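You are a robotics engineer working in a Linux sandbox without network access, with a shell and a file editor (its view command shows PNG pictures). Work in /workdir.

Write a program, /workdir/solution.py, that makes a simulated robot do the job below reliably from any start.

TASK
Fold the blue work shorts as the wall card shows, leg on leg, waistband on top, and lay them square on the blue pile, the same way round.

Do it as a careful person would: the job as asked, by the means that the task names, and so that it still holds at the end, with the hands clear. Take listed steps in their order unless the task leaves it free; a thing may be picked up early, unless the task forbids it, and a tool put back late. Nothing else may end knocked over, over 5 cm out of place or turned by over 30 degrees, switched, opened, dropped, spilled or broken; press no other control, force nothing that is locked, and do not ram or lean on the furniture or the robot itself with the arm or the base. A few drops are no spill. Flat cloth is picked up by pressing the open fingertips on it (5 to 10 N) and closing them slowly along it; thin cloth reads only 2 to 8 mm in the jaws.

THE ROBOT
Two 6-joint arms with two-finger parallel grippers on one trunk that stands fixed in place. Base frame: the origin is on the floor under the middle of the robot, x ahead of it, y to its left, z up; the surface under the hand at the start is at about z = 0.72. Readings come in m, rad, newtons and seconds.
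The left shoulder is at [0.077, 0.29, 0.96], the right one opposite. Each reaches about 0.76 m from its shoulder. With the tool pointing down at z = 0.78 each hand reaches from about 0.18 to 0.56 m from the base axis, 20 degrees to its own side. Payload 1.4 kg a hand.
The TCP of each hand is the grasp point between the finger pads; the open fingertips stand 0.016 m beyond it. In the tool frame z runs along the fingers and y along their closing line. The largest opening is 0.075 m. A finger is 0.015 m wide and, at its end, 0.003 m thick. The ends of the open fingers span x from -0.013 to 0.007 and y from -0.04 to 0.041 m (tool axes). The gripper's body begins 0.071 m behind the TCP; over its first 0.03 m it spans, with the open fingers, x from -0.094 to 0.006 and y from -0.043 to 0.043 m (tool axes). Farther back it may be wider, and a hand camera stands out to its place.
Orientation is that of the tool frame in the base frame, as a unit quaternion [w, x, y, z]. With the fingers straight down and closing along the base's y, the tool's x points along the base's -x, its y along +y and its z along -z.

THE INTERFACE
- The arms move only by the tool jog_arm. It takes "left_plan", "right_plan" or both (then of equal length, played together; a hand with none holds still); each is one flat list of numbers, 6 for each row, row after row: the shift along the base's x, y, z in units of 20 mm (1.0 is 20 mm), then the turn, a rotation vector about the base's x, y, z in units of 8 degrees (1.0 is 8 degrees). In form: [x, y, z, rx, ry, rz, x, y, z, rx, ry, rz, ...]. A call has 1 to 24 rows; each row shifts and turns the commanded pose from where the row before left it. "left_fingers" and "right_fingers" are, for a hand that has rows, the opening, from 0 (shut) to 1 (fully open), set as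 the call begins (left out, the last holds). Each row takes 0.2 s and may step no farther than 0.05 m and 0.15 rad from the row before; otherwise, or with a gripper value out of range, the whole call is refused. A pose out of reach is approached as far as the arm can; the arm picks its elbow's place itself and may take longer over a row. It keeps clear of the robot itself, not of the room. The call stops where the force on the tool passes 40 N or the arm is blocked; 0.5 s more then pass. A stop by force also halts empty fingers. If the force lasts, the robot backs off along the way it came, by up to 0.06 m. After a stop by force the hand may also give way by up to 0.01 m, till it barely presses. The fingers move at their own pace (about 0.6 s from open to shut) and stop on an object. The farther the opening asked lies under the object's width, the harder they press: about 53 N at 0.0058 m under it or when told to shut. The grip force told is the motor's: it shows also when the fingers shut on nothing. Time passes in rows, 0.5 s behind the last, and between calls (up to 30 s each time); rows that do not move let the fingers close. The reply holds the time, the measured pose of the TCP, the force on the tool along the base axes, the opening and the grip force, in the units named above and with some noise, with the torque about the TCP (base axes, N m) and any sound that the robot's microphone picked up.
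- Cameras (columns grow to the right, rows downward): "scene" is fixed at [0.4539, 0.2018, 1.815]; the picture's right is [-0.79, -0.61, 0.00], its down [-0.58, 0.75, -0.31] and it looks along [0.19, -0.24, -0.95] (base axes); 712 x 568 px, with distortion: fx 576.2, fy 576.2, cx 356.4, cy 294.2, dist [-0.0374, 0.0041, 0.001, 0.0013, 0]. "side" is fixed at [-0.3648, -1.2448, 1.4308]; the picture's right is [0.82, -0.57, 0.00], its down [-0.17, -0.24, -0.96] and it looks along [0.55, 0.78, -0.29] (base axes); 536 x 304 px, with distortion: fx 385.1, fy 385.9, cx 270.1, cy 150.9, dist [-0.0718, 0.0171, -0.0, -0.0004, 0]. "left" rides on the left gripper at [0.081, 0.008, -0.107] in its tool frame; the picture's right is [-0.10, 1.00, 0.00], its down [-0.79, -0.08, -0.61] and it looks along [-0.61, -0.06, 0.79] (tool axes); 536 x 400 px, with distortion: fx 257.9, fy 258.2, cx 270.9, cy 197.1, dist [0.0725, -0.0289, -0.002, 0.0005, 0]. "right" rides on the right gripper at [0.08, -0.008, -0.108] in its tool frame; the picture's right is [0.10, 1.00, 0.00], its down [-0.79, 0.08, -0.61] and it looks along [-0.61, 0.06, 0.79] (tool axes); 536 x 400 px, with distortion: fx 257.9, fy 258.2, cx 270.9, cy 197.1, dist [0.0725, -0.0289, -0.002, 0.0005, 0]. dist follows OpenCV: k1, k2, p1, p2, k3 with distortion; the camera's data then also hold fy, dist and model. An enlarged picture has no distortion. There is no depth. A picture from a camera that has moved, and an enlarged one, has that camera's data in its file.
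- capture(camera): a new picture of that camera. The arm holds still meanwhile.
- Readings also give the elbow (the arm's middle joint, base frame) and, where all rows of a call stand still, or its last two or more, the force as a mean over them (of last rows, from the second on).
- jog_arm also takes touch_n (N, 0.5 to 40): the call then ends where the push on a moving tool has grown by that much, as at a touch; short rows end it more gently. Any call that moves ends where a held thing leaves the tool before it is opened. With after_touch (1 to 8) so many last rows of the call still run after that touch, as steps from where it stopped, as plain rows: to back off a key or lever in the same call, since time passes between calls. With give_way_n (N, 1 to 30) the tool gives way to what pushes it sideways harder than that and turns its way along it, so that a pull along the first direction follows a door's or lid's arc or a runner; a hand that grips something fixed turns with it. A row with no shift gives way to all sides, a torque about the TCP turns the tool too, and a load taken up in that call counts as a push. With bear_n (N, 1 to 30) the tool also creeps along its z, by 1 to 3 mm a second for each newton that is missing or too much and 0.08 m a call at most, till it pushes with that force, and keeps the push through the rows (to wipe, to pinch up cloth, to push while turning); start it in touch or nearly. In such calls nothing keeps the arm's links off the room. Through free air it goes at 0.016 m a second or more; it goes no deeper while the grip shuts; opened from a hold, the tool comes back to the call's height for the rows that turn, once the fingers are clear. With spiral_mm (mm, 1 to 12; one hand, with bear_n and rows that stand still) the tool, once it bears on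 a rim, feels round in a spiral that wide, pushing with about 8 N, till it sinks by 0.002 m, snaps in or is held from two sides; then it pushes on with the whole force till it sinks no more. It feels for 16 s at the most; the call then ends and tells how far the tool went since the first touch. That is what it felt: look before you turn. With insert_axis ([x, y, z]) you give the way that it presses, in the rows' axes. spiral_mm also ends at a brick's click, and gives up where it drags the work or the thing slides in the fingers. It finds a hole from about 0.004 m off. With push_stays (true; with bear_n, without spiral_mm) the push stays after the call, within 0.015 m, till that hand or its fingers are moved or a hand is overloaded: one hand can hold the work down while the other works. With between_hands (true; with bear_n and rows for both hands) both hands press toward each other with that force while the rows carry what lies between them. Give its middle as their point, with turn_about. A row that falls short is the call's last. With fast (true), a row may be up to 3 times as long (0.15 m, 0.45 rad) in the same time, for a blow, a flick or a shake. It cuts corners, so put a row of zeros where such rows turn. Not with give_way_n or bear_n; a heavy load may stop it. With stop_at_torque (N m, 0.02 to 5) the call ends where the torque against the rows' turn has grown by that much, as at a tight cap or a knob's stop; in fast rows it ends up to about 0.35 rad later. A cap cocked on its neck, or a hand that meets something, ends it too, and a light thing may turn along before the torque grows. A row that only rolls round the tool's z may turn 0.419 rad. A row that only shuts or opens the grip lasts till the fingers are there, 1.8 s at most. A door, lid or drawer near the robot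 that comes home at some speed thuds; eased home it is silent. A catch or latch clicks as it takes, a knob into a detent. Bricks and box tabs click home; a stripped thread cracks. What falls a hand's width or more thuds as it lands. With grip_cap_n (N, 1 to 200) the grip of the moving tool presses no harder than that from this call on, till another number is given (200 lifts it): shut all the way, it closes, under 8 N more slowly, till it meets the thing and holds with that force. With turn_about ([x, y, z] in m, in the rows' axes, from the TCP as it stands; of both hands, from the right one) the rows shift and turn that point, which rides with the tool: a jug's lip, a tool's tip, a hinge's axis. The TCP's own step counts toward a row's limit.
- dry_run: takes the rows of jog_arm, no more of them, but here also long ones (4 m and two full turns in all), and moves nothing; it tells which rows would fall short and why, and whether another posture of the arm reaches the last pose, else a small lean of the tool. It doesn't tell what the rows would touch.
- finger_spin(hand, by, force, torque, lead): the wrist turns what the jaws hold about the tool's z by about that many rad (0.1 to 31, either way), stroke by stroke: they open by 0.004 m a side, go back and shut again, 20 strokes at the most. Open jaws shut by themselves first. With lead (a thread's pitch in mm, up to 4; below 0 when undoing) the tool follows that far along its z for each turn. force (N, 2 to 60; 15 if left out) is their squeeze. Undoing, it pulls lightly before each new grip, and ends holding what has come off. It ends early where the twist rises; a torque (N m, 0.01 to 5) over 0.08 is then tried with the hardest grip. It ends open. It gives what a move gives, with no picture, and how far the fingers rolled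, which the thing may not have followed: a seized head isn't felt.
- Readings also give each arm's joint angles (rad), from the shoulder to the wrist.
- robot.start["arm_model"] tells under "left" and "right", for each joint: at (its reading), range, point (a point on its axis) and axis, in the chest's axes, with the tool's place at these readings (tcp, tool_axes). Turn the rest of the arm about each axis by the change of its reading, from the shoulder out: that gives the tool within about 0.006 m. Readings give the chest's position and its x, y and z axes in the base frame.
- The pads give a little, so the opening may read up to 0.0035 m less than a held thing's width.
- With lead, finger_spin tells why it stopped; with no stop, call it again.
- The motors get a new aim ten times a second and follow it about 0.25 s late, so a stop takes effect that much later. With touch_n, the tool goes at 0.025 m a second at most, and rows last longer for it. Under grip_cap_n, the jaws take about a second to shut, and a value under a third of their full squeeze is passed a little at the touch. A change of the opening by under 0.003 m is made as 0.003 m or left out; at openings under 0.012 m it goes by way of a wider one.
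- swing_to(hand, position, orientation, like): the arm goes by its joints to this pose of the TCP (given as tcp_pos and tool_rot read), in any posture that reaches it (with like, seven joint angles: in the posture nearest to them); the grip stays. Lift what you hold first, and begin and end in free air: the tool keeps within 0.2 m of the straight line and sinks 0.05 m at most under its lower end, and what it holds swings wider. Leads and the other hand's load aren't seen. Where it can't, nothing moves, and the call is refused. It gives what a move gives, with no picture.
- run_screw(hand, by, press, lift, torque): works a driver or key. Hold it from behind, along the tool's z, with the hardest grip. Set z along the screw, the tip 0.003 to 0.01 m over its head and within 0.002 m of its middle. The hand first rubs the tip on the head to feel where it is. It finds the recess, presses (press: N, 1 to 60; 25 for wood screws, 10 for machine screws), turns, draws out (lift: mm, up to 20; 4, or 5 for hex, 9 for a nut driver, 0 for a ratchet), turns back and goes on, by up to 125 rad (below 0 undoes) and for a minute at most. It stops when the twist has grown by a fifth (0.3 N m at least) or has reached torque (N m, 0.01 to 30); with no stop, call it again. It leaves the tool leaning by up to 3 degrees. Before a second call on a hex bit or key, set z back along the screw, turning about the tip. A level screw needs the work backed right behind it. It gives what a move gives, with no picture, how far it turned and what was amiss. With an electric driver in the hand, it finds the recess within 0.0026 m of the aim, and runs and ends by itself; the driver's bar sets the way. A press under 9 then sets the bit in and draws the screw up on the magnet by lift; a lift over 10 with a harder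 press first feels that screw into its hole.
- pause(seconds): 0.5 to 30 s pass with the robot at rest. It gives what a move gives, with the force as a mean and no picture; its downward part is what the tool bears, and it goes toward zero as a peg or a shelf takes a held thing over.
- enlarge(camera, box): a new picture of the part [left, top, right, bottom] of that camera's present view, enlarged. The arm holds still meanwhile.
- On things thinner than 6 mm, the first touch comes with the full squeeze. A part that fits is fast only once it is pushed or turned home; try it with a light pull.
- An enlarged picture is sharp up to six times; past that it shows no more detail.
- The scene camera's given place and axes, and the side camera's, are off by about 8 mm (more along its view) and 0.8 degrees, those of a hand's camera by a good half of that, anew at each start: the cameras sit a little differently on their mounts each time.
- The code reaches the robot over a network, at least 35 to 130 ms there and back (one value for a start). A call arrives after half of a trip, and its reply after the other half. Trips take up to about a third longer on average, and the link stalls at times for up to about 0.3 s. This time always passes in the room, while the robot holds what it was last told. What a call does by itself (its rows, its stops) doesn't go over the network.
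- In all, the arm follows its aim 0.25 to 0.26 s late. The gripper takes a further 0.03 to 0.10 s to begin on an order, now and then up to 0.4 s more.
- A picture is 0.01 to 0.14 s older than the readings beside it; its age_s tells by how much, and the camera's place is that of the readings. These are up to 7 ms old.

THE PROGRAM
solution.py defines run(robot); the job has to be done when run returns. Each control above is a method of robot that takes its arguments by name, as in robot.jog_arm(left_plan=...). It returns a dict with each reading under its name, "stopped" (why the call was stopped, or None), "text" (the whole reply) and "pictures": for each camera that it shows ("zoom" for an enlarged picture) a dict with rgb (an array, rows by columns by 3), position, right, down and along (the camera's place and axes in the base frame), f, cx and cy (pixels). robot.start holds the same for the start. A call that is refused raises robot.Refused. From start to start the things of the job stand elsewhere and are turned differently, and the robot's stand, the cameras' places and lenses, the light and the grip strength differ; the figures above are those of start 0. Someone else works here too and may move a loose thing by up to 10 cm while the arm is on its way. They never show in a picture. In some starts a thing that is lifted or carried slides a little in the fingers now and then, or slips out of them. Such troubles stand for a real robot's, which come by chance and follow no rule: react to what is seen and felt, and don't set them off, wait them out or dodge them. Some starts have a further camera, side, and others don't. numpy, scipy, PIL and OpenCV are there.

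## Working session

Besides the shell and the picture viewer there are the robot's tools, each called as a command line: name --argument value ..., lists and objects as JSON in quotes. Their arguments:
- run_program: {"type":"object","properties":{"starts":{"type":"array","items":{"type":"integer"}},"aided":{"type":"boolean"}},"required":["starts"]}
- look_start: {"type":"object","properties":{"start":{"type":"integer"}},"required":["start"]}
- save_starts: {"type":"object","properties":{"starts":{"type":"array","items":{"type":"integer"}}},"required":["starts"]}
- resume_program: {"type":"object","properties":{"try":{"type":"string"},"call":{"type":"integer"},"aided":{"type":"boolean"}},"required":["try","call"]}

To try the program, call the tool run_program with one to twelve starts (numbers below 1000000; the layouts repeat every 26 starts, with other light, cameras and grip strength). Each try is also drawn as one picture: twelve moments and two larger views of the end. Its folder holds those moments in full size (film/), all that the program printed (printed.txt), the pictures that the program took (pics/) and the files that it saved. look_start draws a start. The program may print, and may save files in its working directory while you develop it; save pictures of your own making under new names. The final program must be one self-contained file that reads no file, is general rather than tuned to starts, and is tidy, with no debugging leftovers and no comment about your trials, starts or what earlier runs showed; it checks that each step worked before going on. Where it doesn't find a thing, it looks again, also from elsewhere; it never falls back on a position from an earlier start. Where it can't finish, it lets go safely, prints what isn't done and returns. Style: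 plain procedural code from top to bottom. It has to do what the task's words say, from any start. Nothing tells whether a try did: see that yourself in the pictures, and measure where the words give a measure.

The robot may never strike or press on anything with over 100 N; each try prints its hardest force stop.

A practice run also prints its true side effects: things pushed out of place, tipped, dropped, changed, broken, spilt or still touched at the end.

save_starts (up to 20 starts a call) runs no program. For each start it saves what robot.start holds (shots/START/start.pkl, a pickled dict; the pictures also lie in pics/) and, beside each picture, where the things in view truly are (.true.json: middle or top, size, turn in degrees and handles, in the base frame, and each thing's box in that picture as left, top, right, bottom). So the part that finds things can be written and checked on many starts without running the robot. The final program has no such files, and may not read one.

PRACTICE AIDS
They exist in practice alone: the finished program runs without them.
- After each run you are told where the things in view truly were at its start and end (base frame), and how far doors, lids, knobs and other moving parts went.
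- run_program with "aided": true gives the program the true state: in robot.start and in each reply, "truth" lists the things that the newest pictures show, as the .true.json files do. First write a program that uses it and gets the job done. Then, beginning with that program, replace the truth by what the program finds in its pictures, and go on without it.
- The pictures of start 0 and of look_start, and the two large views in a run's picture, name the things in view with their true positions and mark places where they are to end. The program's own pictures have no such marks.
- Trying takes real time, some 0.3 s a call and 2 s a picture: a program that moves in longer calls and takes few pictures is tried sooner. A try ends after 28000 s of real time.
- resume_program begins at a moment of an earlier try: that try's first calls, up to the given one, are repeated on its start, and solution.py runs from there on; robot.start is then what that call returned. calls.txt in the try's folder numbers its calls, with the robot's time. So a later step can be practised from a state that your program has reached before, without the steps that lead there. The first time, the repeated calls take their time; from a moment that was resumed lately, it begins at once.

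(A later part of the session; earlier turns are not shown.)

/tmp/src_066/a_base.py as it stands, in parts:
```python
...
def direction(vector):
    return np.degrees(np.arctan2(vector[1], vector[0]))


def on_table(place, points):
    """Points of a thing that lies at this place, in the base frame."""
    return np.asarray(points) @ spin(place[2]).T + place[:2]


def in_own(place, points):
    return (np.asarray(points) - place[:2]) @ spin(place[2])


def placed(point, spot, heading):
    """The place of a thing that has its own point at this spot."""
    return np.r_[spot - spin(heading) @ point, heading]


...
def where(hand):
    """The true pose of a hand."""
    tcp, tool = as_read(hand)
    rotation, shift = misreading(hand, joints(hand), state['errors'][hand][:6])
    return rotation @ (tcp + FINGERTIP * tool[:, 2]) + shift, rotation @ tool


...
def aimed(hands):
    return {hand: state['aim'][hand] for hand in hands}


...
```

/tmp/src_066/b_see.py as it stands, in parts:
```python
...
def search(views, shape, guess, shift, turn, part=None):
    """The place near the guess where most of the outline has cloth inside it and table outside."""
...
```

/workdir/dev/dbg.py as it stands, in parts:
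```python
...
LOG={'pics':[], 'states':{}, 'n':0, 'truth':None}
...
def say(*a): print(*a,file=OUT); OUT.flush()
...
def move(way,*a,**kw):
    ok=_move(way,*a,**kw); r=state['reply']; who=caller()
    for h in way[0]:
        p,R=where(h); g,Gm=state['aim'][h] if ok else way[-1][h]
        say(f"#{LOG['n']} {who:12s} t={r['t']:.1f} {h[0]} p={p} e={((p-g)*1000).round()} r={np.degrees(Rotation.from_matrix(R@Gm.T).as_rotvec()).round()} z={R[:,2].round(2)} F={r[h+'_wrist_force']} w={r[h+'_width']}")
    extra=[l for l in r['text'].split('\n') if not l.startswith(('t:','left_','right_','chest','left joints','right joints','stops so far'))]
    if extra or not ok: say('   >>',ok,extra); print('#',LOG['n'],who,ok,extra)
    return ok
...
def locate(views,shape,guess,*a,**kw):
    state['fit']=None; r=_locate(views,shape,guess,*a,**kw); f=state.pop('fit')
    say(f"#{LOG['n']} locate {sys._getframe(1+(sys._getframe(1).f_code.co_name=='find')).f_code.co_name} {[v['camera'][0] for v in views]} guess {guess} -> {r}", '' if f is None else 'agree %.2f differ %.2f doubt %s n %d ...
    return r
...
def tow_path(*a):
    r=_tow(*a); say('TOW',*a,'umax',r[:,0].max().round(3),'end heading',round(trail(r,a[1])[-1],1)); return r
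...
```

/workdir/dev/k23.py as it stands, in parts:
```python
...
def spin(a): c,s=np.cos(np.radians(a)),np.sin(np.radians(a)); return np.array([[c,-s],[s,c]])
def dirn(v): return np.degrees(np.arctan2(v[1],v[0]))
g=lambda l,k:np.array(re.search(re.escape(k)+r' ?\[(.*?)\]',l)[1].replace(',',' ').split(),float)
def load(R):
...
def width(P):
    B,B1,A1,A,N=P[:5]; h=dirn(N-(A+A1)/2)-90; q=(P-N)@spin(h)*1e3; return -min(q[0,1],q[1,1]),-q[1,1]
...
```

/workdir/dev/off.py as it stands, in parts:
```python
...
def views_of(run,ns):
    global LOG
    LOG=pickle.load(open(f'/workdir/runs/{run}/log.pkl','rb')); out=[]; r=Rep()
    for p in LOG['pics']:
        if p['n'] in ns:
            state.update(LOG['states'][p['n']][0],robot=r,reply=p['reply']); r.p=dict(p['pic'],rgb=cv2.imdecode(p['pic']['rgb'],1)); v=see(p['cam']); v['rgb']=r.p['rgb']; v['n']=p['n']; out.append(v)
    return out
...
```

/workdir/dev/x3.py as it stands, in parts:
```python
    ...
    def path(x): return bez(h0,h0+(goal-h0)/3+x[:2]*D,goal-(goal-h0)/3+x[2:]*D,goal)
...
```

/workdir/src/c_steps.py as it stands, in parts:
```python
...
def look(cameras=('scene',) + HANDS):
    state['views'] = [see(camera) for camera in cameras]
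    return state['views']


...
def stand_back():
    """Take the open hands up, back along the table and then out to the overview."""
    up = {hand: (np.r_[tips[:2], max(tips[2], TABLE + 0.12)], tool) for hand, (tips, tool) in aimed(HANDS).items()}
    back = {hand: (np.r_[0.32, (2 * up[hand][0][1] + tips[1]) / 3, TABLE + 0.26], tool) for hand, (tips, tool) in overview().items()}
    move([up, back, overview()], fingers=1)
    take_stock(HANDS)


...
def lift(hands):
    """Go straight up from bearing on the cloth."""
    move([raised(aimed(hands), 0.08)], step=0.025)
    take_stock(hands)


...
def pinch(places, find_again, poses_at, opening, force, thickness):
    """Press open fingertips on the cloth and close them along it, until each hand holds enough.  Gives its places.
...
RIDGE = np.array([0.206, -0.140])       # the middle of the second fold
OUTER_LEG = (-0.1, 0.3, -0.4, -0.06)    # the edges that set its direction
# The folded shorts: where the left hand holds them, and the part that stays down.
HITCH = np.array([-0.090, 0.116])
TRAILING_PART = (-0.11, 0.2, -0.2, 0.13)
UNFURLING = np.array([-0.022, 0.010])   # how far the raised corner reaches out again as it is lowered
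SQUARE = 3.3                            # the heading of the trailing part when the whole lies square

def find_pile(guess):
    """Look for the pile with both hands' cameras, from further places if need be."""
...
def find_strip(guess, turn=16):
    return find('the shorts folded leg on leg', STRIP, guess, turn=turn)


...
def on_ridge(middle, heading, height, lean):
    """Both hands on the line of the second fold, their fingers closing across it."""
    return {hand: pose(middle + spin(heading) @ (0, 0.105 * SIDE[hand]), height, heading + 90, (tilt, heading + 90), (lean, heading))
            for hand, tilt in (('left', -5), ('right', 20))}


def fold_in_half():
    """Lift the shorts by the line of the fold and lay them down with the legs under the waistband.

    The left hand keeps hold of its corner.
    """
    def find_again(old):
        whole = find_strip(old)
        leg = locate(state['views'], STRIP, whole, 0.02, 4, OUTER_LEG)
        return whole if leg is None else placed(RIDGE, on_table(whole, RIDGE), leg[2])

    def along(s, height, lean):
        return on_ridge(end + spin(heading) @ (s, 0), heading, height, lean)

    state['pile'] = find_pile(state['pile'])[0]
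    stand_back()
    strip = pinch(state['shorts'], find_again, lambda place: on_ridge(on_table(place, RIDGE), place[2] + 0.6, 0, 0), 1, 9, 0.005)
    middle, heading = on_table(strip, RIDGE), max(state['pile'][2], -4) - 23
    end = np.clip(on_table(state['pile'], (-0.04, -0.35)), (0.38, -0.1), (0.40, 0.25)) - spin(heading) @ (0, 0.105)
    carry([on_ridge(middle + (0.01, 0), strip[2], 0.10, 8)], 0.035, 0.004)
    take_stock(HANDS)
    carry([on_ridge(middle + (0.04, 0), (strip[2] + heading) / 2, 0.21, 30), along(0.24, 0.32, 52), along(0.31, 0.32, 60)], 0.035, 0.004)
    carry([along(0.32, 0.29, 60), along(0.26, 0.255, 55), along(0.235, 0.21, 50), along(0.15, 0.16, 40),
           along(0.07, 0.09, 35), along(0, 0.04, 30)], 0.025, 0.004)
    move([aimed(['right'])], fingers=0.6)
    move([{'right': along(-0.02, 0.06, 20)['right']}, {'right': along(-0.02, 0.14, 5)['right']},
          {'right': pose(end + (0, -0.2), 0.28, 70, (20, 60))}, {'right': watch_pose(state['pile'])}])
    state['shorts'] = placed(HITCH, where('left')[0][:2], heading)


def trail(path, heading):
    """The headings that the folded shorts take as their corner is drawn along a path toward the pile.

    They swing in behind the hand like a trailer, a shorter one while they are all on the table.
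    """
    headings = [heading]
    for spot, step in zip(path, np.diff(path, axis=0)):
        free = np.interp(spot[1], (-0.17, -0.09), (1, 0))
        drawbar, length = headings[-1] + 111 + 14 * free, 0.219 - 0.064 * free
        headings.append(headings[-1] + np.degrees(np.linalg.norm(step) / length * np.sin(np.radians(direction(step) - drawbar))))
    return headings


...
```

```bash
cd /workdir && cat > dev/k26.py <<'E'
import sys; sys.path.insert(0,'/workdir/dev')
from k23 import *
print('run  | Bv Av | right: hem B B\' waist A A\' (follow of finger travel, mm) | left hem, waist | hand du right left | wR wL | tiltR tiltL')
for R in sys.argv[1:]:
  for d,T,L,n,geo,hands,pre,last in load(R):
    k=n['POSTPINCH']; P,Q=geo(pre),geo(k+1); h=dirn(P[2]-P[1])-14.2; S=spin(h)
    HL=lambda P:P[5:][np.argmin(P[5:,0]-P[5:,1])]
    l0,r0=hands(k-1); l1,r1=hands(k); dl,dr=((l1-l0)@S)[0]*1e3,((r1-r0)@S)[0]*1e3; D=((Q-P)@S)[:,0]*1e3
    ln={x:[l for l in T if re.match(r'#%d \S+ +t=.* %s p='%(k,x),l)][-1] for x in 'lr'}; lp={x:[l for l in T if re.match(r'#%d \S+ +t=.* %s p='%(k-1,x),l)][-1] for x in 'lr'}
    print(d[-3:],'L%2d'%(int(d[-3:])%26),'| %3.0f %3.0f'%(((P[0]-P[1])@S)[1]*1e3,((P[3]-P[2])@S)[1]*1e3),'|',*['%4.0f'%v for v in (D[0]-dr,D[1]-dr,dr-D[3],dr-D[2])],'|',*['%4.0f'%v for v in(((HL(Q)-HL(P))@S)[0]*1e3-dl,dl-D[4])],'| %3.0f %3.0f'%(dr,dl),'|',*[ln[x].split('w=')[1] for x in 'rl'],'|',*['%5.1f'%np.degrees((g(lp[x],'z=')[:2]@S)[0]) for x in 'rl'],'| dt',round(L['states'][k][1]['t']-L['states'][k-1][1]['t'],1))
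E
python dev/k26.py 072
```

```text
run  | Bv Av | right: hem B B' waist A A' (follow of finger travel, mm) | left hem, waist | hand du right left | wR wL | tiltR tiltL
313 L 1 |  17   3 |   36   39   21   20 |   25   23 |   8  11 | 0.0081 0.0086 |  -0.5   0.6 | dt 2.4
314 L 2 |  26  13 |   25   19   28   26 |   39   20 |  10   8 | 0.0065 0.0073 |  -0.4   0.1 | dt 2.5
315 L 3 |  23   3 |   32   34   28   24 |   36   20 |   8   8 | 0.0099 0.0092 |   0.3  -0.1 | dt 2.6
317 L 5 |  16  -7 |   30   27   26   16 |   31   18 |   7   7 | 0.0087 0.0075 |  -0.3   1.2 | dt 2.6
321 L 9 |  14  -7 |   29   26   27   22 |   33   24 |   8  11 | 0.008 0.0068 |  -0.6   0.3 | dt 2.8
322 L10 |  21  16 |   35   27   23   18 |   28   24 |   9  12 | 0.0077 0.0068 |  -0.5   0.1 | dt 3.0
323 L11 |  15  12 |   39   33   19   15 |   23   26 |   5  15 | 0.0086 0.0072 |   0.2   0.3 | dt 2.4
325 L13 |  12   3 |   30   21   25   17 |   34   22 |   6  12 | 0.0111 0.009 |  -0.2   0.5 | dt 2.6
330 L18 |  22  -6 |   32   36   24   21 |   36   19 |   8   8 | 0.007 0.0079 |  -0.8   1.2 | dt 2.7
331 L19 |  27  12 |   34   38   29   24 |   27   23 |   6  12 | 0.0065 0.0068 |  -0.3   0.2 | dt 2.6
335 L23 | -12  -7 |   31   29   18   15 |   35   20 |   7  13 | 0.0053 0.0087 |  -0.0   0.3 | dt 3.2
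337 L25 |  13 -15 |   32   33   23   21 |   33   21 |   9  11 | 0.0063 0.0086 |  -0.1   0.5 | dt 2.8
```

```bash
cd /workdir && cat > dev/k27.py <<'E'
exec(open('/workdir/dev/off.py').read())
import re
D=[]
for R in sys.argv[1:]:
  for d in sorted(glob.glob(f'/workdir/runs/{R}_*'),key=lambda s:int(s.split('start')[1])%26):
    L=pickle.load(open(d+'/log.pkl','rb')); T=open(d+'/log.txt').read().split('\n'); TP=L.get('pile')
    tr={p['n']:t for p in L['pics'] for t in p['truth'] or [] if 'own_corners' in t}; t=tr[max(tr)]
    tw=[l for l in T if l.startswith('TOW')]
    if t['lies_open']>0.4 or len(tw)!=3: continue
    o=in_own(TP,np.array(t['own_corners']+[t['neck']]+t['corners'])[:,:2])*1e3; B,B1,A1,A,N=o[:5]; K=o[5:]; nl=K[np.argmin(K[:,0]-K[:,1])]; nr=K[np.argmin(K[:,0]+K[:,1])]
    h=np.mean([direction(N-(A+A1)/2)-90,direction(N-nl),direction(nl-nr)-90]); q=o@spin(h); mid=spin(h)@((q.max(0)+q.min(0))/2)
    legs=[]
    for l in tw:
        m=re.match(r'TOW \[(.*?)\] (\S+) \[(.*?)\]',l); a=(np.array(m[1].split(),float),float(m[2]),np.array(m[3].split(),float)); p=tow_path(*a); legs.append((a,p))
    D.append((d[-12:],legs,h,mid)); print(d.split('/')[-1],'L%d'%(int(d.split('start')[1])%26),*[f'{(a[0]*1e3).round()} {a[1]:.0f} umax {p[:,0].max()*1e3:.0f} end {trail(p,a[1])[-1]:.1f} |' for a,p in legs],round(h,1),mid.round()) if len(D)%3==0 else 0
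def tr2(path,h,a,L):
    for spot,step in zip(path,np.diff(path,axis=0)):
        free=np.interp(spot[1],(-0.17,-0.09),(1,0)); h+=np.degrees(np.linalg.norm(step)/(L+(0.155-L)*free)*np.sin(np.radians(direction(step)-(h+a+(125-a)*free))))
    return h
y=np.array([d[2] for d in D])
for L in (0.15,0.17,0.19,0.219,0.25,0.3):
    print(L,[ (a,round((y-np.array([tr2(d[1][2][1],d[1][2][0][1],a,L) for d in D])).std(),2),round((y-np.array([tr2(d[1][2][1],d[1][2][0][1],a,L) for d in D])).mean(),1)) for a in (101,111,121)])
pickle.dump(D,open('/tmp/k27.pkl','wb'))
X=np.array([[*d[1][2][0][0]*1e3,d[1][2][0][1],*d[1][2][0][2]*1e3,d[1][2][1][:,0].mean()*1e3,d[1][1][0][1]] for d in D]); names='su sv h own_u own_v ubar h1'.split()
import itertools
for y in (y,np.array([d[3][1] for d in D])):
  print(y.mean(),y.std())
  for m in (1,2,3):
    res=[]
    for c in itertools.combinations(range(len(names)),m):
        A=np.c_[X[:,c]-X[:,c].mean(0),np.ones(len(y))]; b=np.linalg.lstsq(A,y,rcond=None)[0]; res.append(((y-A@b).std(),[names[k] for k in c],b))
    [print('  ',round(a,2),n,b.round(2)) for a,n,b in sorted(res,key=lambda t:t[0])[:3]]
print(X.mean(0),X.std(0))
E
python dev/k27.py 052 062 063 069 072
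```

```text
052_start55 L3 [ -36. -352.] -18 umax 29 end 3.2 | [  18. -122.] -39 umax 25 end 3.3 | [ 17. -34.] -32 umax 17 end 3.3 | 0.6 [ 1. 13.]
052_start34 L8 [ -41. -350.] -23 umax 32 end 3.2 | [  20. -120.] -43 umax 32 end 3.2 | [ 26. -24.] -31 umax 26 end 3.4 | -2.3 [ 2. -0.]
052_start39 L13 [  27. -354.] -23 umax 30 end 3.1 | [  18. -131.] -21 umax 18 end 3.3 | [  2. -39.] -17 umax 2 end 3.3 | -1.4 [-9. -6.]
052_start43 L17 [ -34. -352.] -23 umax 30 end 3.1 | [  17. -121.] -41 umax 33 end 3.3 | [ 24. -32.] -34 umax 27 end 3.2 | 0.5 [2. 6.]
062_start35 L9 [  -8. -342.] -23 umax 26 end 3.3 | [  16. -118.] -35 umax 19 end 3.3 | [  7. -32.] -30 umax 14 end 3.4 | -0.3 [ 10. -12.]
062_start18 L18 [  53. -344.] -23 umax 53 end 3.5 | [  14. -127.] -23 umax 14 end 3.4 | [ -2. -35.] -21 umax 2 end 3.3 | -2.4 [-1. -4.]
062_start21 L21 [ -22. -349.] -23 umax 27 end 3.1 | [  16. -120.] -43 umax 23 end 3.4 | [ 11. -24.] -34 umax 19 end 3.2 | 1.5 [1. 3.]
062_start25 L25 [ -74. -348.] -23 umax 44 end 3.4 | [  25. -116.] -43 umax 31 end 3.4 | [ 23. -27.] -32 umax 23 end 3.2 | 1.5 [ 7. -2.]
063_start9 L9 [  -7. -360.] -23 umax 27 end 3.3 | [  19. -135.] -35 umax 20 end 3.4 | [  6. -41.] -26 umax 8 end 3.3 | -2.2 [4. 5.]
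063_start39 L13 [  27. -355.] -23 umax 30 end 3.1 | [  18. -130.] -26 umax 18 end 3.3 | [ -0. -35.] -20 umax 0 end 3.3 | -5.1 [-8. -8.]
063_start45 L19 [ -37. -352.] -23 umax 31 end 3.2 | [  21. -122.] -46 umax 28 end 3.2 | [ 19. -36.] -38 umax 26 end 3.3 | 2.3 [5. 7.]
063_start25 L25 [ -75. -350.] -23 umax 44 end 3.4 | [  26. -117.] -43 umax 28 end 3.2 | [ 19. -28.] -37 umax 28 end 3.2 | -0.4 [ 4. -8.]
069_start219 L11 [ -45. -351.] -23 umax 33 end 3.2 | [  18. -122.] -41 umax 28 end 3.3 | [ 18. -33.] -34 umax 24 end 3.3 | -4.0 [-7. -8.]
072_start315 L3 [ -34. -350.] -18 umax 30 end 3.4 | [  17. -122.] -41 umax 24 end 3.2 | [ 12. -37.] -33 umax 18 end 3.4 | 1.1 [-1.  8.]
072_start322 L10 [  20. -357.] -23 umax 28 end 3.2 | [  17. -130.] -37 umax 20 end 3.4 | [ 10. -37.] -34 umax 18 end 3.3 | 0.0 [2. 2.]
072_start330 L18 [  53. -347.] -23 umax 53 end 3.4 | [  19. -124.] -23 umax 19 end 3.4 | [ -2. -29.] -20 umax -2 end 3.2 | -2.0 [ 0. -2.]
072_start337 L25 [ -67. -352.] -23 umax 41 end 3.4 | [  23. -116.] -46 umax 29 end 3.3 | [ 21. -26.] -35 umax 23 end 3.2 | -0.6 [-3. -0.]
0.15 [(101, np.float64(2.15), np.float64(-22.8)), (111, np.float64(2.2), np.float64(-15.6)), (121, np.float64(2.26), np.float64(-8.2))]
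0.17 [(101, np.float64(1.91), np.float64(-18.1)), (111, np.float64(1.86), np.float64(-11.5)), (121, np.float64(1.86), np.float64(-4.7))]
0.19 [(101, np.float64(2.06), np.float64(-14.1)), (111, np.float64(1.89), np.float64(-8.0)), (121, np.float64(1.8), np.float64(-1.7))]
0.219 [(101, np.float64(2.59), np.float64(-9.2)), (111, np.float64(2.3), np.float64(-3.8)), (121, np.float64(2.11), np.float64(1.9))]
0.25 [(101, np.float64(3.21), np.float64(-5.0)), (111, np.float64(2.86), np.float64(-0.2)), (121, np.float64(2.62), np.float64(5.0))]
0.3 [(101, np.float64(4.06), np.float64(0.3)), (111, np.float64(3.68), np.float64(4.4)), (121, np.float64(3.4), np.float64(8.8))]
-0.5250986991990843 2.304796983614817
   1.86 ['own_v'] [-0.16 -0.53]
   1.88 ['h'] [-0.18 -0.53]
   1.92 ['ubar'] [ 0.14 -0.53]
   1.64 ['su', 'own_v'] [ 0.08 -0.14 -0.53]
   1.69 ['own_v', 'h1'] [-0.12 -0.09 -0.53]
   1.7 ['h', 'own_v'] [-0.12 -0.11 -0.53]
   1.64 ['su', 'own_v', 'h1'] [ 0.07 -0.13 -0.02 -0.53]
   1.64 ['su', 'sv', 'own_v'] [ 0.08 -0.01 -0.14 -0.53]
   1.64 ['su', 'own_v', 'ubar'] [ 0.08 -0.14 -0.01 -0.53]
-0.26646981780769186 6.548860261669895
   6.44 ['su'] [ 0.11 -0.27]
   6.47 ['h1'] [-0.11 -0.27]
   6.52 ['h'] [-0.09 -0.27]
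   6.17 ['su', 'ubar'] [ 0.34 -0.34 -0.27]
   6.29 ['ubar', 'h1'] [-0.27 -0.33 -0.27]
   6.34 ['su', 'sv'] [ 0.15 -0.22 -0.27]
   6.1 ['su', 'h', 'ubar'] [ 0.29 -0.32 -0.52 -0.27]
   6.1 ['su', 'sv', 'ubar'] [ 0.37 -0.19 -0.33 -0.27]
   6.11 ['su', 'own_u', 'ubar'] [ 0.36 -0.21 -0.4  -0.27]
[ 14.216 -32.51  -31.077 -89.667 116.647 -23.591 -37.65 ] [11.524  5.55   7.289  4.351  8.634  9.425  9.411]
```

```bash
cd /workdir && cat > /tmp/a.py <<'E'
exec(open('/workdir/dev/off.py').read())
D=pickle.load(open('/tmp/k27.pkl','rb'))
def mk(a,L,a0=125,L0=0.155):
    def tr(path,h):
        hs=[h]
        for spot,step in zip(path,np.diff(path,axis=0)):
            free=np.interp(spot[1],(-0.17,-0.09),(1,0)); hs.append(hs[-1]+np.degrees(np.linalg.norm(step)/(L+(L0-L)*free)*np.sin(np.radians(direction(step)-(hs[-1]+a+(a0-a)*free)))))
        return hs
    return tr
y=np.array([d[2] for d in D])
for a,L in ((111,0.219),(111,0.18),(116,0.19),(121,0.19),(121,0.18),(111,0.19)):
    tr=mk(a,L); e=[[tr(d[1][k][1][:max(2,np.sum(d[1][k][1][:,1]<halt))],d[1][k][0][1])[-1]-d[1][k+1][0][1] for k,halt in((0,-0.11),(1,-0.01))] for d in D]
    f=y-[tr(d[1][2][1],d[1][2][0][1])[-1] for d in D]; g=y-[tr(d[1][1][1],d[1][1][0][1])[-1] for d in D]
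    trail=tr; SQUARE=-f.mean()
    u=np.array([[tow_path(*d[1][k][0])[:,0].mean()-d[1][k][1][:,0].mean() for k in range(3)] for d in D])*1e3
    print(a,L,'halts',np.mean(e,0).round(1),np.std(e,0).round(1),'end',f.mean().round(1),f.std().round(2),'from 1st',g.mean().round(1),g.std().round(2),'path change',u.mean(0).round(1),u.std(0).round(1))
E
python /tmp/a.py
```

```text
111 0.219 halts [-1.8 -0.8] [3.6 2.1] end -3.8 2.3 from 1st -3.8 2.31 path change [2.2 2.7 3.3] [0.8 0.6 0.7]
111 0.18 halts [-1.8  0.2] [3.6 2.2] end -9.7 1.84 from 1st -10.1 1.86 path change [0.6 0.4 2.2] [5.  5.5 6.2]
116 0.19 halts [-2. -2.] [3.6 2.2] end -4.9 1.84 from 1st -4.6 1.87 path change [3.2 3.2 2.5] [4.  4.6 5.5]
121 0.19 halts [-2.2 -4. ] [3.6 2.2] end -1.7 1.8 from 1st -0.8 1.85 path change [5.3 5.8 2.5] [4.2 5.1 6.3]
121 0.18 halts [-2.2 -3.8] [3.6 2.2] end -3.1 1.79 from 1st -2.4 1.85 path change [4.8 4.8 2.2] [5.2 6.1 7.3]
111 0.19 halts [-1.8 -0.1] [3.6 2.2] end -8.0 1.89 from 1st -8.4 1.89 path change [0.9 0.7 2.6] [3.8 4.3 4.7]
```

```bash
cd /workdir && cp -r src /tmp/src_072 && python - <<'E'
p='src/c_steps.py'; s=open(p).read()
s=s.replace("""OUTER_LEG = (-0.1, 0.3, -0.4, -0.06)    # the edges that set its direction
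""","""OUTER_LEG = (-0.1, 0.3, -0.4, -0.06)    # the edges that set its direction
WAIST_END = (0.3, 0.6, -0.4, 0.1)
""")
s=s.replace("SQUARE = 3.3                            # the heading of the trailing part when the whole lies square","SQUARE = 4.9                            # the heading of the trailing part when the whole lies square")
s=s.replace("headings[-1] + 111 + 14 * free, 0.219 - 0.064 * free","headings[-1] + 116 + 9 * free, 0.19 - 0.035 * free")
old=s[s.index("def fold_in_half():"):s.index("    middle, heading = on_table(strip, RIDGE), max(")]
new='''def pinch_ridge(strip):
    """Pinch up the line of the second fold; again if the hands gather it unevenly.  Gives the place of the shorts."""
    def find_again(old):
        whole = find_strip(old)
        leg = locate(state['views'], STRIP, whole, 0.02, 4, OUTER_LEG)
        return whole if leg is None else placed(RIDGE, on_table(whole, RIDGE), leg[2])

    for last in (False, False, True):
        strip = pinch(strip, find_again, lambda place: on_ridge(on_table(place, RIDGE), place[2], 0, 0), 1, 9, 0.005)
        before = locate(state['views'][:1], STRIP, strip, 0.02, 4, WAIST_END)
        after = locate(look(['scene']), STRIP, strip, 0.03, 10, WAIST_END)
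        hands_turn = direction(where('left')[0] - where('right')[0]) - 90 - strip[2]
        if last or before is None or after is None or abs(after[2] - before[2] - hands_turn) < 3.5:
            return strip
        move([aimed(HANDS)] * 2, fingers=1)
        lift(HANDS)


def fold_in_half():
    """Lift the shorts by the line of the fold and lay them down with the legs under the waistband.

    The left hand keeps hold of its corner.
    """
    def along(s, height, lean):
        return on_ridge(end + spin(heading) @ (s, 0), heading, height, lean)

    state['pile'] = find_pile(state['pile'])[0]
    stand_back()
    strip = pinch_ridge(state['shorts'])
'''
s=s.replace(old,new); open(p,'w').write(s)
E
cat > /tmp/b.py <<'E'
exec(open('/workdir/dev/off.py').read())
import re
o=[]
for d in sorted(glob.glob('/workdir/runs/072_*'),key=lambda s:int(s.split('start')[1])%26):
    r=d.split('/')[-1]; T=open(d+'/log.txt').read().split('\n'); l=[l for l in T if l.startswith('POSTPINCH')][0]; n=int(l.split()[1]); strip=np.array(re.search(r'\[(.*)\]',l)[1].split(),float)
    V=views_of(r,[n-5,n+1]); state['reply']=LOG['states'][n][1]
    a=locate(V[:1],STRIP,strip,0.02,4,WAIST_END); b=locate(V[1:],STRIP,strip,0.03,10,WAIST_END)
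    o.append(b[2]-a[2]-(direction(where('left')[0]-where('right')[0])-90-strip[2]-0.6))
print(np.round(o,1),np.mean(o),np.std(o))
E
python /tmp/b.py
cat > dev/q2.py <<'E'
import inspect
_src=open('solution.py').read() if False else None
def pinch_ridge(strip):
    def find_again(old):
        whole = find_strip(old)
        leg = locate(state['views'], STRIP, whole, 0.02, 4, OUTER_LEG)
        return whole if leg is None else placed(RIDGE, on_table(whole, RIDGE), leg[2])

    for k, last in enumerate((False, False, True)):
        strip = pinch(strip, find_again, lambda place: on_ridge(on_table(place, RIDGE), place[2], 0, 0), 1, 9, 0.005)
        say('POSTPINCH',LOG['n'],strip)
        before = locate(state['views'][:1], STRIP, strip, 0.02, 4, WAIST_END)
        after = locate(look(['scene']), STRIP, strip, 0.03, 10, WAIST_END)
        hands_turn = direction(where('left')[0] - where('right')[0]) - 90 - strip[2]
        say('TWIST', None if before is None or after is None else round(after[2] - before[2] - hands_turn,1), width('left'), width('right'))
        if k >= FORCED and (last or before is None or after is None or abs(after[2] - before[2] - hands_turn) < 3.5):
            return strip
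        move([aimed(HANDS)] * 2, fingers=1)
        lift(HANDS)
FORCED=1
E
sed -i '1,2d' dev/q2.py; python dev/mk.py dev dev/q2.py
```

```text
[ 1.  -1.9 -0.5 -0.5  1.4  1.7  2.9 -1.3  0.1 -0.4  1.7  1. ] 0.425597473534177 1.3608591331272142
```

run_program --starts '[317,323,335,315,325,331,321,337]' --aided true

```text
start 317: the program ran to its end; ended at 250 s after 187 calls; force stops 0; side effects: none; picture: runs/075_start317/film.png
truly, at the start (base frame, m): blue work shorts middle [0.548, 0.026, 0.723], its own corners (two of the hem, then the upper outer ends) [[0.315, 0.346, 0.727], [0.306, -0.288, 0.727], [0.787, -0.176, 0.727], [0.792, 0.217, 0.731]], the middle of its top edge [0.79, 0.022, 0.722], 100% lying open; folded blue work shorts middle [0.485, 0.569, 0.744], turned -93.0 degrees
truly, at the end (base frame, m): blue work shorts middle [0.477, 0.606, 0.76], its own corners (two of the hem, then the upper outer ends) [[0.529, 0.416, 0.755], [0.543, 0.408, 0.755], [0.628, 0.555, 0.756], [0.622, 0.563, 0.769]], the middle of its top edge [0.616, 0.747, 0.744], 31% lying open; folded blue work shorts middle [0.485, 0.569, 0.744], turned -93.0 degrees; folded blue work shorts middle [0.464, 0.572, 0.728], turned -96.0 degrees; door lever middle [0.039, 0.816, 1.021], turned to -0.0 degrees (shut 0.0, open 40.0)
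truly, parts that move: door lever turns from 0 (shut) to 40 (open) degrees: -0 at the start, -0 to -0 on the way, -0 at the end
# 145 pinch_ridge True ["left hand out of reach, approached as far as the arm can: row 1 (row 1: the arm can't take that pose from this posture; short by 0.0 m and 0.07 rad)"]
The shorts lie folded on the pile.

start 323: the program ran to its end; ended at 252 s after 183 calls; force stops 0; side effects: none; picture: runs/075_start323/film.png
truly, at the start (base frame, m): blue work shorts middle [0.421, 0.045, 0.723], its own corners (two of the hem, then the upper outer ends) [[0.183, 0.362, 0.726], [0.183, -0.272, 0.726], [0.662, -0.154, 0.727], [0.662, 0.239, 0.731]], the middle of its top edge [0.663, 0.045, 0.722], 100% lying open; folded blue work shorts middle [0.394, 0.563, 0.744], turned -82.0 degrees; folded blue work shorts middle [0.376, 0.564, 0.728], turned -84.0 degrees
truly, at the end (base frame, m): blue work shorts middle [0.376, 0.568, 0.761], its own corners (two of the hem, then the upper outer ends) [[0.474, 0.407, 0.756], [0.5, 0.424, 0.753], [0.524, 0.52, 0.757], [0.522, 0.546, 0.769]], the middle of its top edge [0.494, 0.715, 0.754], 30% lying open; folded blue work shorts middle [0.394, 0.563, 0.744], turned -82.0 degrees; folded blue work shorts middle [0.376, 0.564, 0.728], turned -84.0 degrees
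truly, parts that move: door lever turns from 0 (shut) to 40 (open) degrees: -0 at the start, -0 to -0 on the way, -0 at the end
The shorts lie folded on the pile.

start 335: the program ran to its end; ended at 240 s after 187 calls; force stops 0; side effects: none; picture: runs/075_start335/film.png
truly, at the start (base frame, m): blue work shorts middle [0.418, 0.023, 0.723], its own corners (two of the hem, then the upper outer ends) [[0.174, 0.335, 0.726], [0.187, -0.299, 0.726], [0.664, -0.171, 0.726], [0.655, 0.222, 0.731]], the middle of its top edge [0.66, 0.028, 0.722], 100% lying open; folded blue work shorts middle [0.365, 0.561, 0.744], turned -99.0 degrees; folded blue work shorts middle [0.349, 0.571, 0.728], turned -102.0 degrees
truly, at the end (base frame, m): blue work shorts middle [0.362, 0.597, 0.761], its own corners (two of the hem, then the upper outer ends) [[0.388, 0.404, 0.766], [0.443, 0.431, 0.755], [0.501, 0.53, 0.754], [0.501, 0.519, 0.763]], the middle of its top edge [0.523, 0.711, 0.767], 32% lying open; folded blue work shorts middle [0.365, 0.561, 0.744], turned -99.0 degrees; folded blue work shorts middle [0.349, 0.571, 0.728], turned -102.0 degrees
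truly, parts that move: door lever turns from 0 (shut) to 40 (open) degrees: -0 at the start, -0 to -0 on the way, -0 at the end
The shorts lie folded on the pile.

start 315: the program ran to its end; ended at 243 s after 183 calls; force stops 0; side effects: none; picture: runs/075_start315/film.png
truly, at the start (base frame, m): blue work shorts middle [0.477, 0.014, 0.723], its own corners (two of the hem, then the upper outer ends) [[0.225, 0.32, 0.726], [0.254, -0.314, 0.726], [0.727, -0.173, 0.727], [0.709, 0.219, 0.731]], the middle of its top edge [0.719, 0.025, 0.722], 100% lying open
truly, at the end (base frame, m): blue work shorts middle [0.481, 0.568, 0.761], its own corners (two of the hem, then the upper outer ends) [[0.51, 0.373, 0.756], [0.536, 0.38, 0.758], [0.626, 0.498, 0.752], [0.617, 0.508, 0.773]], the middle of its top edge [0.638, 0.691, 0.754], 31% lying open; folded blue work shorts middle [0.489, 0.534, 0.744], turned -99.0 degrees; folded blue work shorts middle [0.473, 0.544, 0.728], turned -102.0 degrees
truly, parts that move: door lever turns from 0 (shut) to 40 (open) degrees: -0 at the start, -0 to -0 on the way, -0 at the end
The shorts lie folded on the pile.

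start 325: the program ran to its end; ended at 244 s after 183 calls; force stops 0; side effects: none; picture: runs/075_start325/film.png
truly, at the start (base frame, m): blue work shorts middle [0.462, -0.086, 0.723], its own corners (two of the hem, then the upper outer ends) [[0.215, 0.224, 0.726], [0.234, -0.41, 0.726], [0.709, -0.277, 0.727], [0.697, 0.115, 0.731]], the middle of its top edge [0.704, -0.079, 0.722], 100% lying open
truly, at the end (base frame, m): blue work shorts middle [0.302, 0.476, 0.76], its own corners (two of the hem, then the upper outer ends) [[0.373, 0.309, 0.747], [0.407, 0.324, 0.749], [0.457, 0.418, 0.758], [0.451, 0.437, 0.773]], the middle of its top edge [0.442, 0.614, 0.76], 31% lying open; folded blue work shorts middle [0.33, 0.48, 0.744], turned -86.0 degrees; folded blue work shorts middle [0.311, 0.478, 0.728], turned -89.0 degrees
truly, parts that move: door lever turns from 0 (shut) to 40 (open) degrees: -0 at the start, -0 to -0 on the way, -0 at the end
The shorts lie folded on the pile.

start 331: the program ran to its end; ended at 239 s after 183 calls; force stops 0; side effects: none; picture: runs/075_start331/film.png
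truly, at the start (base frame, m): blue work shorts middle [0.434, 0.077, 0.723], its own corners (two of the hem, then the upper outer ends) [[0.202, 0.398, 0.726], [0.191, -0.236, 0.726], [0.672, -0.126, 0.727], [0.679, 0.267, 0.731]], the middle of its top edge [0.676, 0.073, 0.722], 100% lying open
truly, at the end (base frame, m): blue work shorts middle [0.387, 0.618, 0.761], its own corners (two of the hem, then the upper outer ends) [[0.464, 0.446, 0.753], [0.499, 0.463, 0.754], [0.542, 0.569, 0.757], [0.539, 0.592, 0.771]], the middle of its top edge [0.513, 0.764, 0.755], 31% lying open; folded blue work shorts middle [0.406, 0.598, 0.744], turned -85.0 degrees; folded blue work shorts middle [0.387, 0.597, 0.728], turned -87.0 degrees
truly, parts that move: door lever turns from 0 (shut) to 40 (open) degrees: -0 at the start, -0 to -0 on the way, -0 at the end
The shorts lie folded on the pile.

start 321: the program ran to its end; ended at 220 s after 164 calls; force stops 0; side effects: none; picture: runs/075_start321/film.png
truly, at the start (base frame, m): blue work shorts middle [0.496, 0.024, 0.723], its own corners (two of the hem, then the upper outer ends) [[0.252, 0.336, 0.726], [0.264, -0.298, 0.726], [0.741, -0.17, 0.727], [0.733, 0.223, 0.731]], the middle of its top edge [0.738, 0.029, 0.722], 100% lying open
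truly, at the end (base frame, m): blue work shorts middle [0.479, 0.057, 0.727], its own corners (two of the hem, then the upper outer ends) [[0.22, -0.033, 0.737], [0.217, -0.043, 0.722], [0.69, -0.05, 0.724], [0.675, -0.065, 0.731]], the middle of its top edge [0.727, 0.124, 0.74], 46% lying open; 22 mm equal elbow middle [0.624, -0.491, 1.048], turned -161.0 degrees
truly, parts that move: door lever turns from 0 (shut) to 40 (open) degrees: -0 at the start, -0 to -0 on the way, -0 at the end
Not done: folding in half, laying square on the pile; the shorts folded leg on leg could not be found.

start 337: the program ran to its end; ended at 265 s after 195 calls; force stops 0; side effects: none; picture: runs/075_start337/film.png
truly, at the start (base frame, m): blue work shorts middle [0.459, -0.13, 0.723], its own corners (two of the hem, then the upper outer ends) [[0.233, 0.195, 0.727], [0.21, -0.438, 0.727], [0.693, -0.337, 0.727], [0.707, 0.056, 0.731]], the middle of its top edge [0.701, -0.139, 0.722], 100% lying open; folded blue work shorts middle [0.445, 0.401, 0.744], turned -84.0 degrees; folded blue work shorts middle [0.427, 0.401, 0.728], turned -87.0 degrees
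truly, at the end (base frame, m): blue work shorts middle [0.422, 0.422, 0.76], its own corners (two of the hem, then the upper outer ends) [[0.511, 0.238, 0.764], [0.545, 0.278, 0.758], [0.572, 0.403, 0.755], [0.569, 0.386, 0.764]], the middle of its top edge [0.538, 0.573, 0.774], 32% lying open; folded blue work shorts middle [0.445, 0.401, 0.744], turned -84.0 degrees; folded blue work shorts middle [0.427, 0.401, 0.728], turned -87.0 degrees
truly, parts that move: door lever turns from 0 (shut) to 40 (open) degrees: -0 at the start, -0 to -0 on the way, -0 at the end
The shorts lie folded on the pile.
```

```bash
cd /workdir; python dev/k11.py 075 | cut -c1-170; for d in runs/075_*; do echo $d; grep -E 'TWIST' $d/log.txt | tr '\n' ' '; echo; done; tail -40 runs/075_start321/log.txt | grep -E 'locate|TRUTH|pinch' | cut -c1-220
```

```text
075_start315 headings [4.  4.  0.9] edges [11.  3.  2. 20.] size [-7. 11.] mid [4. 6.] centre [-13.  32.] nl [-128.  161.] nr [-123. -116.] own [-84. 122.] top 0.783
075_start317 headings [ 5.7  3.2 -1.4] edges [13.  1.  5. 26.] size [-2. 25.] mid [4. 9.] centre [-10.  37.] nl [-119.  171.] nr [-126. -106.] own [-86. 134.] top 0.778
/workdir/runs/075_start321 not folded
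075_start323 headings [ 1.1  0.1 -1.1] edges [ -0.  -7. -15. -17.] size [-14. -10.] mid [ -8. -13.] centre [-17.   7.] nl [-134.  136.] nr [-139. -121.] own [-89. 101.] t
075_start325 headings [-0.3 -1.1  0.3] edges [ -1. -15. -17. -27.] size [-13. -14.] mid [-10. -22.] centre [-28.  -2.] nl [-140.  131.] nr [-139. -150.] own [-89. 104.] t
075_start331 headings [3.5 0.7 2.7] edges [-1.  2. -6.  3.] size [-12.  -1.] mid [-2. -0.] centre [-17.  22.] nl [-140.  153.] nr [-127. -122.] own [-90. 113.] top 0.783
075_start335 headings [2.3 4.5 2.5] edges [ 6.  7.  2. 16.] size [-7.  4.] mid [7. 7.] centre [-9. 35.] nl [-133.  152.] nr [-122. -121.] own [-77. 129.] top 0.778
075_start337 headings [ 4.3  3.1 -0.1] edges [ -3. -11. -12.   9.] size [-3. 15.] mid [-12.  -7.] centre [-21.  23.] nl [-141.  148.] nr [-142. -127.] own [-85. 124.] top
[ 2.9  2.1  0.5 -8.2  4.1 -2.4 -2.9] [ 1.9  2.   1.5  4.5 13.   6.9 10.6]
runs/075_start315
TWIST 1.1 0.0071 0.0088 TWIST 1.3 0.0082 0.0082 
runs/075_start317
TWIST 3.1 0.0093 0.007 TWIST 1.9 0.0072 0.0087 
runs/075_start321
TWIST 3.1 0.007 0.0084 TWIST 3.6 0.0068 0.0064 
runs/075_start323
TWIST 3.2 0.0072 0.0062 TWIST 1.1 0.0075 0.008 
runs/075_start325
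TWIST 0.6 0.0076 0.0078 TWIST 0.6 0.0085 0.0076 
runs/075_start331
TWIST 4.2 0.0086 0.0086 TWIST -1.4 0.0068 0.0072 
runs/075_start335
TWIST 3.7 0.007 0.007 TWIST 1.4 0.0073 0.0081 
runs/075_start337
TWIST -0.7 0.0082 0.0063 TWIST 2.6 0.0073 0.0078 
#140 TRUTH pinch_ridge [[0.232, -0.049, 0.74], [0.227, -0.06, 0.722], [0.672, -0.044, 0.725], [0.657, -0.059, 0.733]] top 0.761 centre [0.468 0.055] open 0.43
#140 locate pinch_ridge ['s'] guess [  0.25    0.238 -11.075] -> [  0.248   0.255 -14.476] agree 0.77 differ 0.00 doubt [0.074 0.065 0.576] n 63
#141 pinch_ridge  t=191.6 l p=[0.474 0.148 0.717] e=[ 29. -17.  -6.] r=[-5. -5.  1.] z=[ 0.07 -0.16 -0.98] F=[0.6, 1.4, 9.2] w=0.0748
#141 pinch_ridge  t=191.6 r p=[ 0.427 -0.023  0.728] e=[22. 19.  5.] r=[ 3. -4.  0.] z=[ 0.13  0.38 -0.91] F=[0.8, -2.0, 8.3] w=0.0748
#146 TRUTH approach [[0.208, -0.05, 0.737], [0.204, -0.06, 0.722], [0.677, -0.045, 0.724], [0.663, -0.06, 0.731]] top 0.752 centre [0.462 0.055] open 0.47
#146 locate find_strip ['s', 'l', 'r'] guess [  0.25    0.238 -11.075] -> [  0.283   0.25  -15.929] agree 0.62 differ 0.05 doubt [0.056 0.041 0.147] n 370
#146 locate find_again ['s', 'l', 'r'] guess [  0.283   0.25  -15.929] -> [  0.271   0.253 -12.168] agree 0.96 differ 0.00 doubt [0.043 0.038 0.215] n 220
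#149 pinch        t=202.2 l p=[0.481 0.151 0.713] e=[ 16. -11. -10.] r=[-2. -3. -0.] z=[ 0.03 -0.13 -0.99] F=[-1.1, 0.4, 9.1] w=0.0068
#149 pinch        t=202.2 r p=[ 0.431 -0.032  0.725] e=[11. 11.  2.] r=[ 2. -1. -0.] z=[ 0.1   0.36 -0.93] F=[-2.9, -2.4, 10.8] w=0.0064
#149 locate pinch_ridge ['s'] guess [  0.27    0.24  -12.168] -> [  0.258   0.26  -15.327] agree 0.74 differ 0.00 doubt [0.077 0.062 0.514] n 62
#150 TRUTH pinch_ridge [[0.238, -0.038, 0.74], [0.235, -0.048, 0.722], [0.677, -0.045, 0.725], [0.662, -0.06, 0.732]] top 0.766 centre [0.477 0.057] open 0.42
#150 locate pinch_ridge ['s'] guess [  0.27    0.24  -12.168] -> [  0.255   0.256 -14.745] agree 0.72 differ 0.00 doubt [0.073 0.067 0.563] n 61
#151 pinch_ridge  t=204.0 l p=[0.49  0.148 0.715] e=[ 26. -14.  -8.] r=[-3. -5.  0.] z=[ 0.06 -0.14 -0.99] F=[1.0, 0.3, 8.6] w=0.0746
#151 pinch_ridge  t=204.0 r p=[ 0.445 -0.027  0.728] e=[24. 16.  5.] r=[ 2. -4. -0.] z=[ 0.14  0.37 -0.92] F=[0.3, -0.8, 8.6] w=0.0746
#156 TRUTH approach [[0.215, -0.035, 0.737], [0.213, -0.045, 0.722], [0.686, -0.047, 0.724], [0.671, -0.062, 0.731]] top 0.758 centre [0.473 0.058] open 0.46
#156 locate find_strip ['s', 'l', 'r'] guess [  0.27    0.24  -12.168] -> None agree 0.58 differ 0.18 doubt [0.05  0.051 0.173] n 311
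#160 TRUTH find [[0.215, -0.035, 0.737], [0.213, -0.045, 0.722], [0.686, -0.047, 0.724], [0.671, -0.062, 0.731]] top 0.758 centre [0.473 0.058] open 0.46
#163 TRUTH find [[0.215, -0.035, 0.737], [0.213, -0.045, 0.722], [0.686, -0.047, 0.724], [0.671, -0.062, 0.731]] top 0.758 centre [0.473 0.058] open 0.46
#163 locate find_strip ['s', 'l', 'r', 'l', 'r'] guess [  0.27    0.24  -12.168] -> None agree 0.69 differ 0.25 doubt [0.076 0.032 0.132] n 616
```

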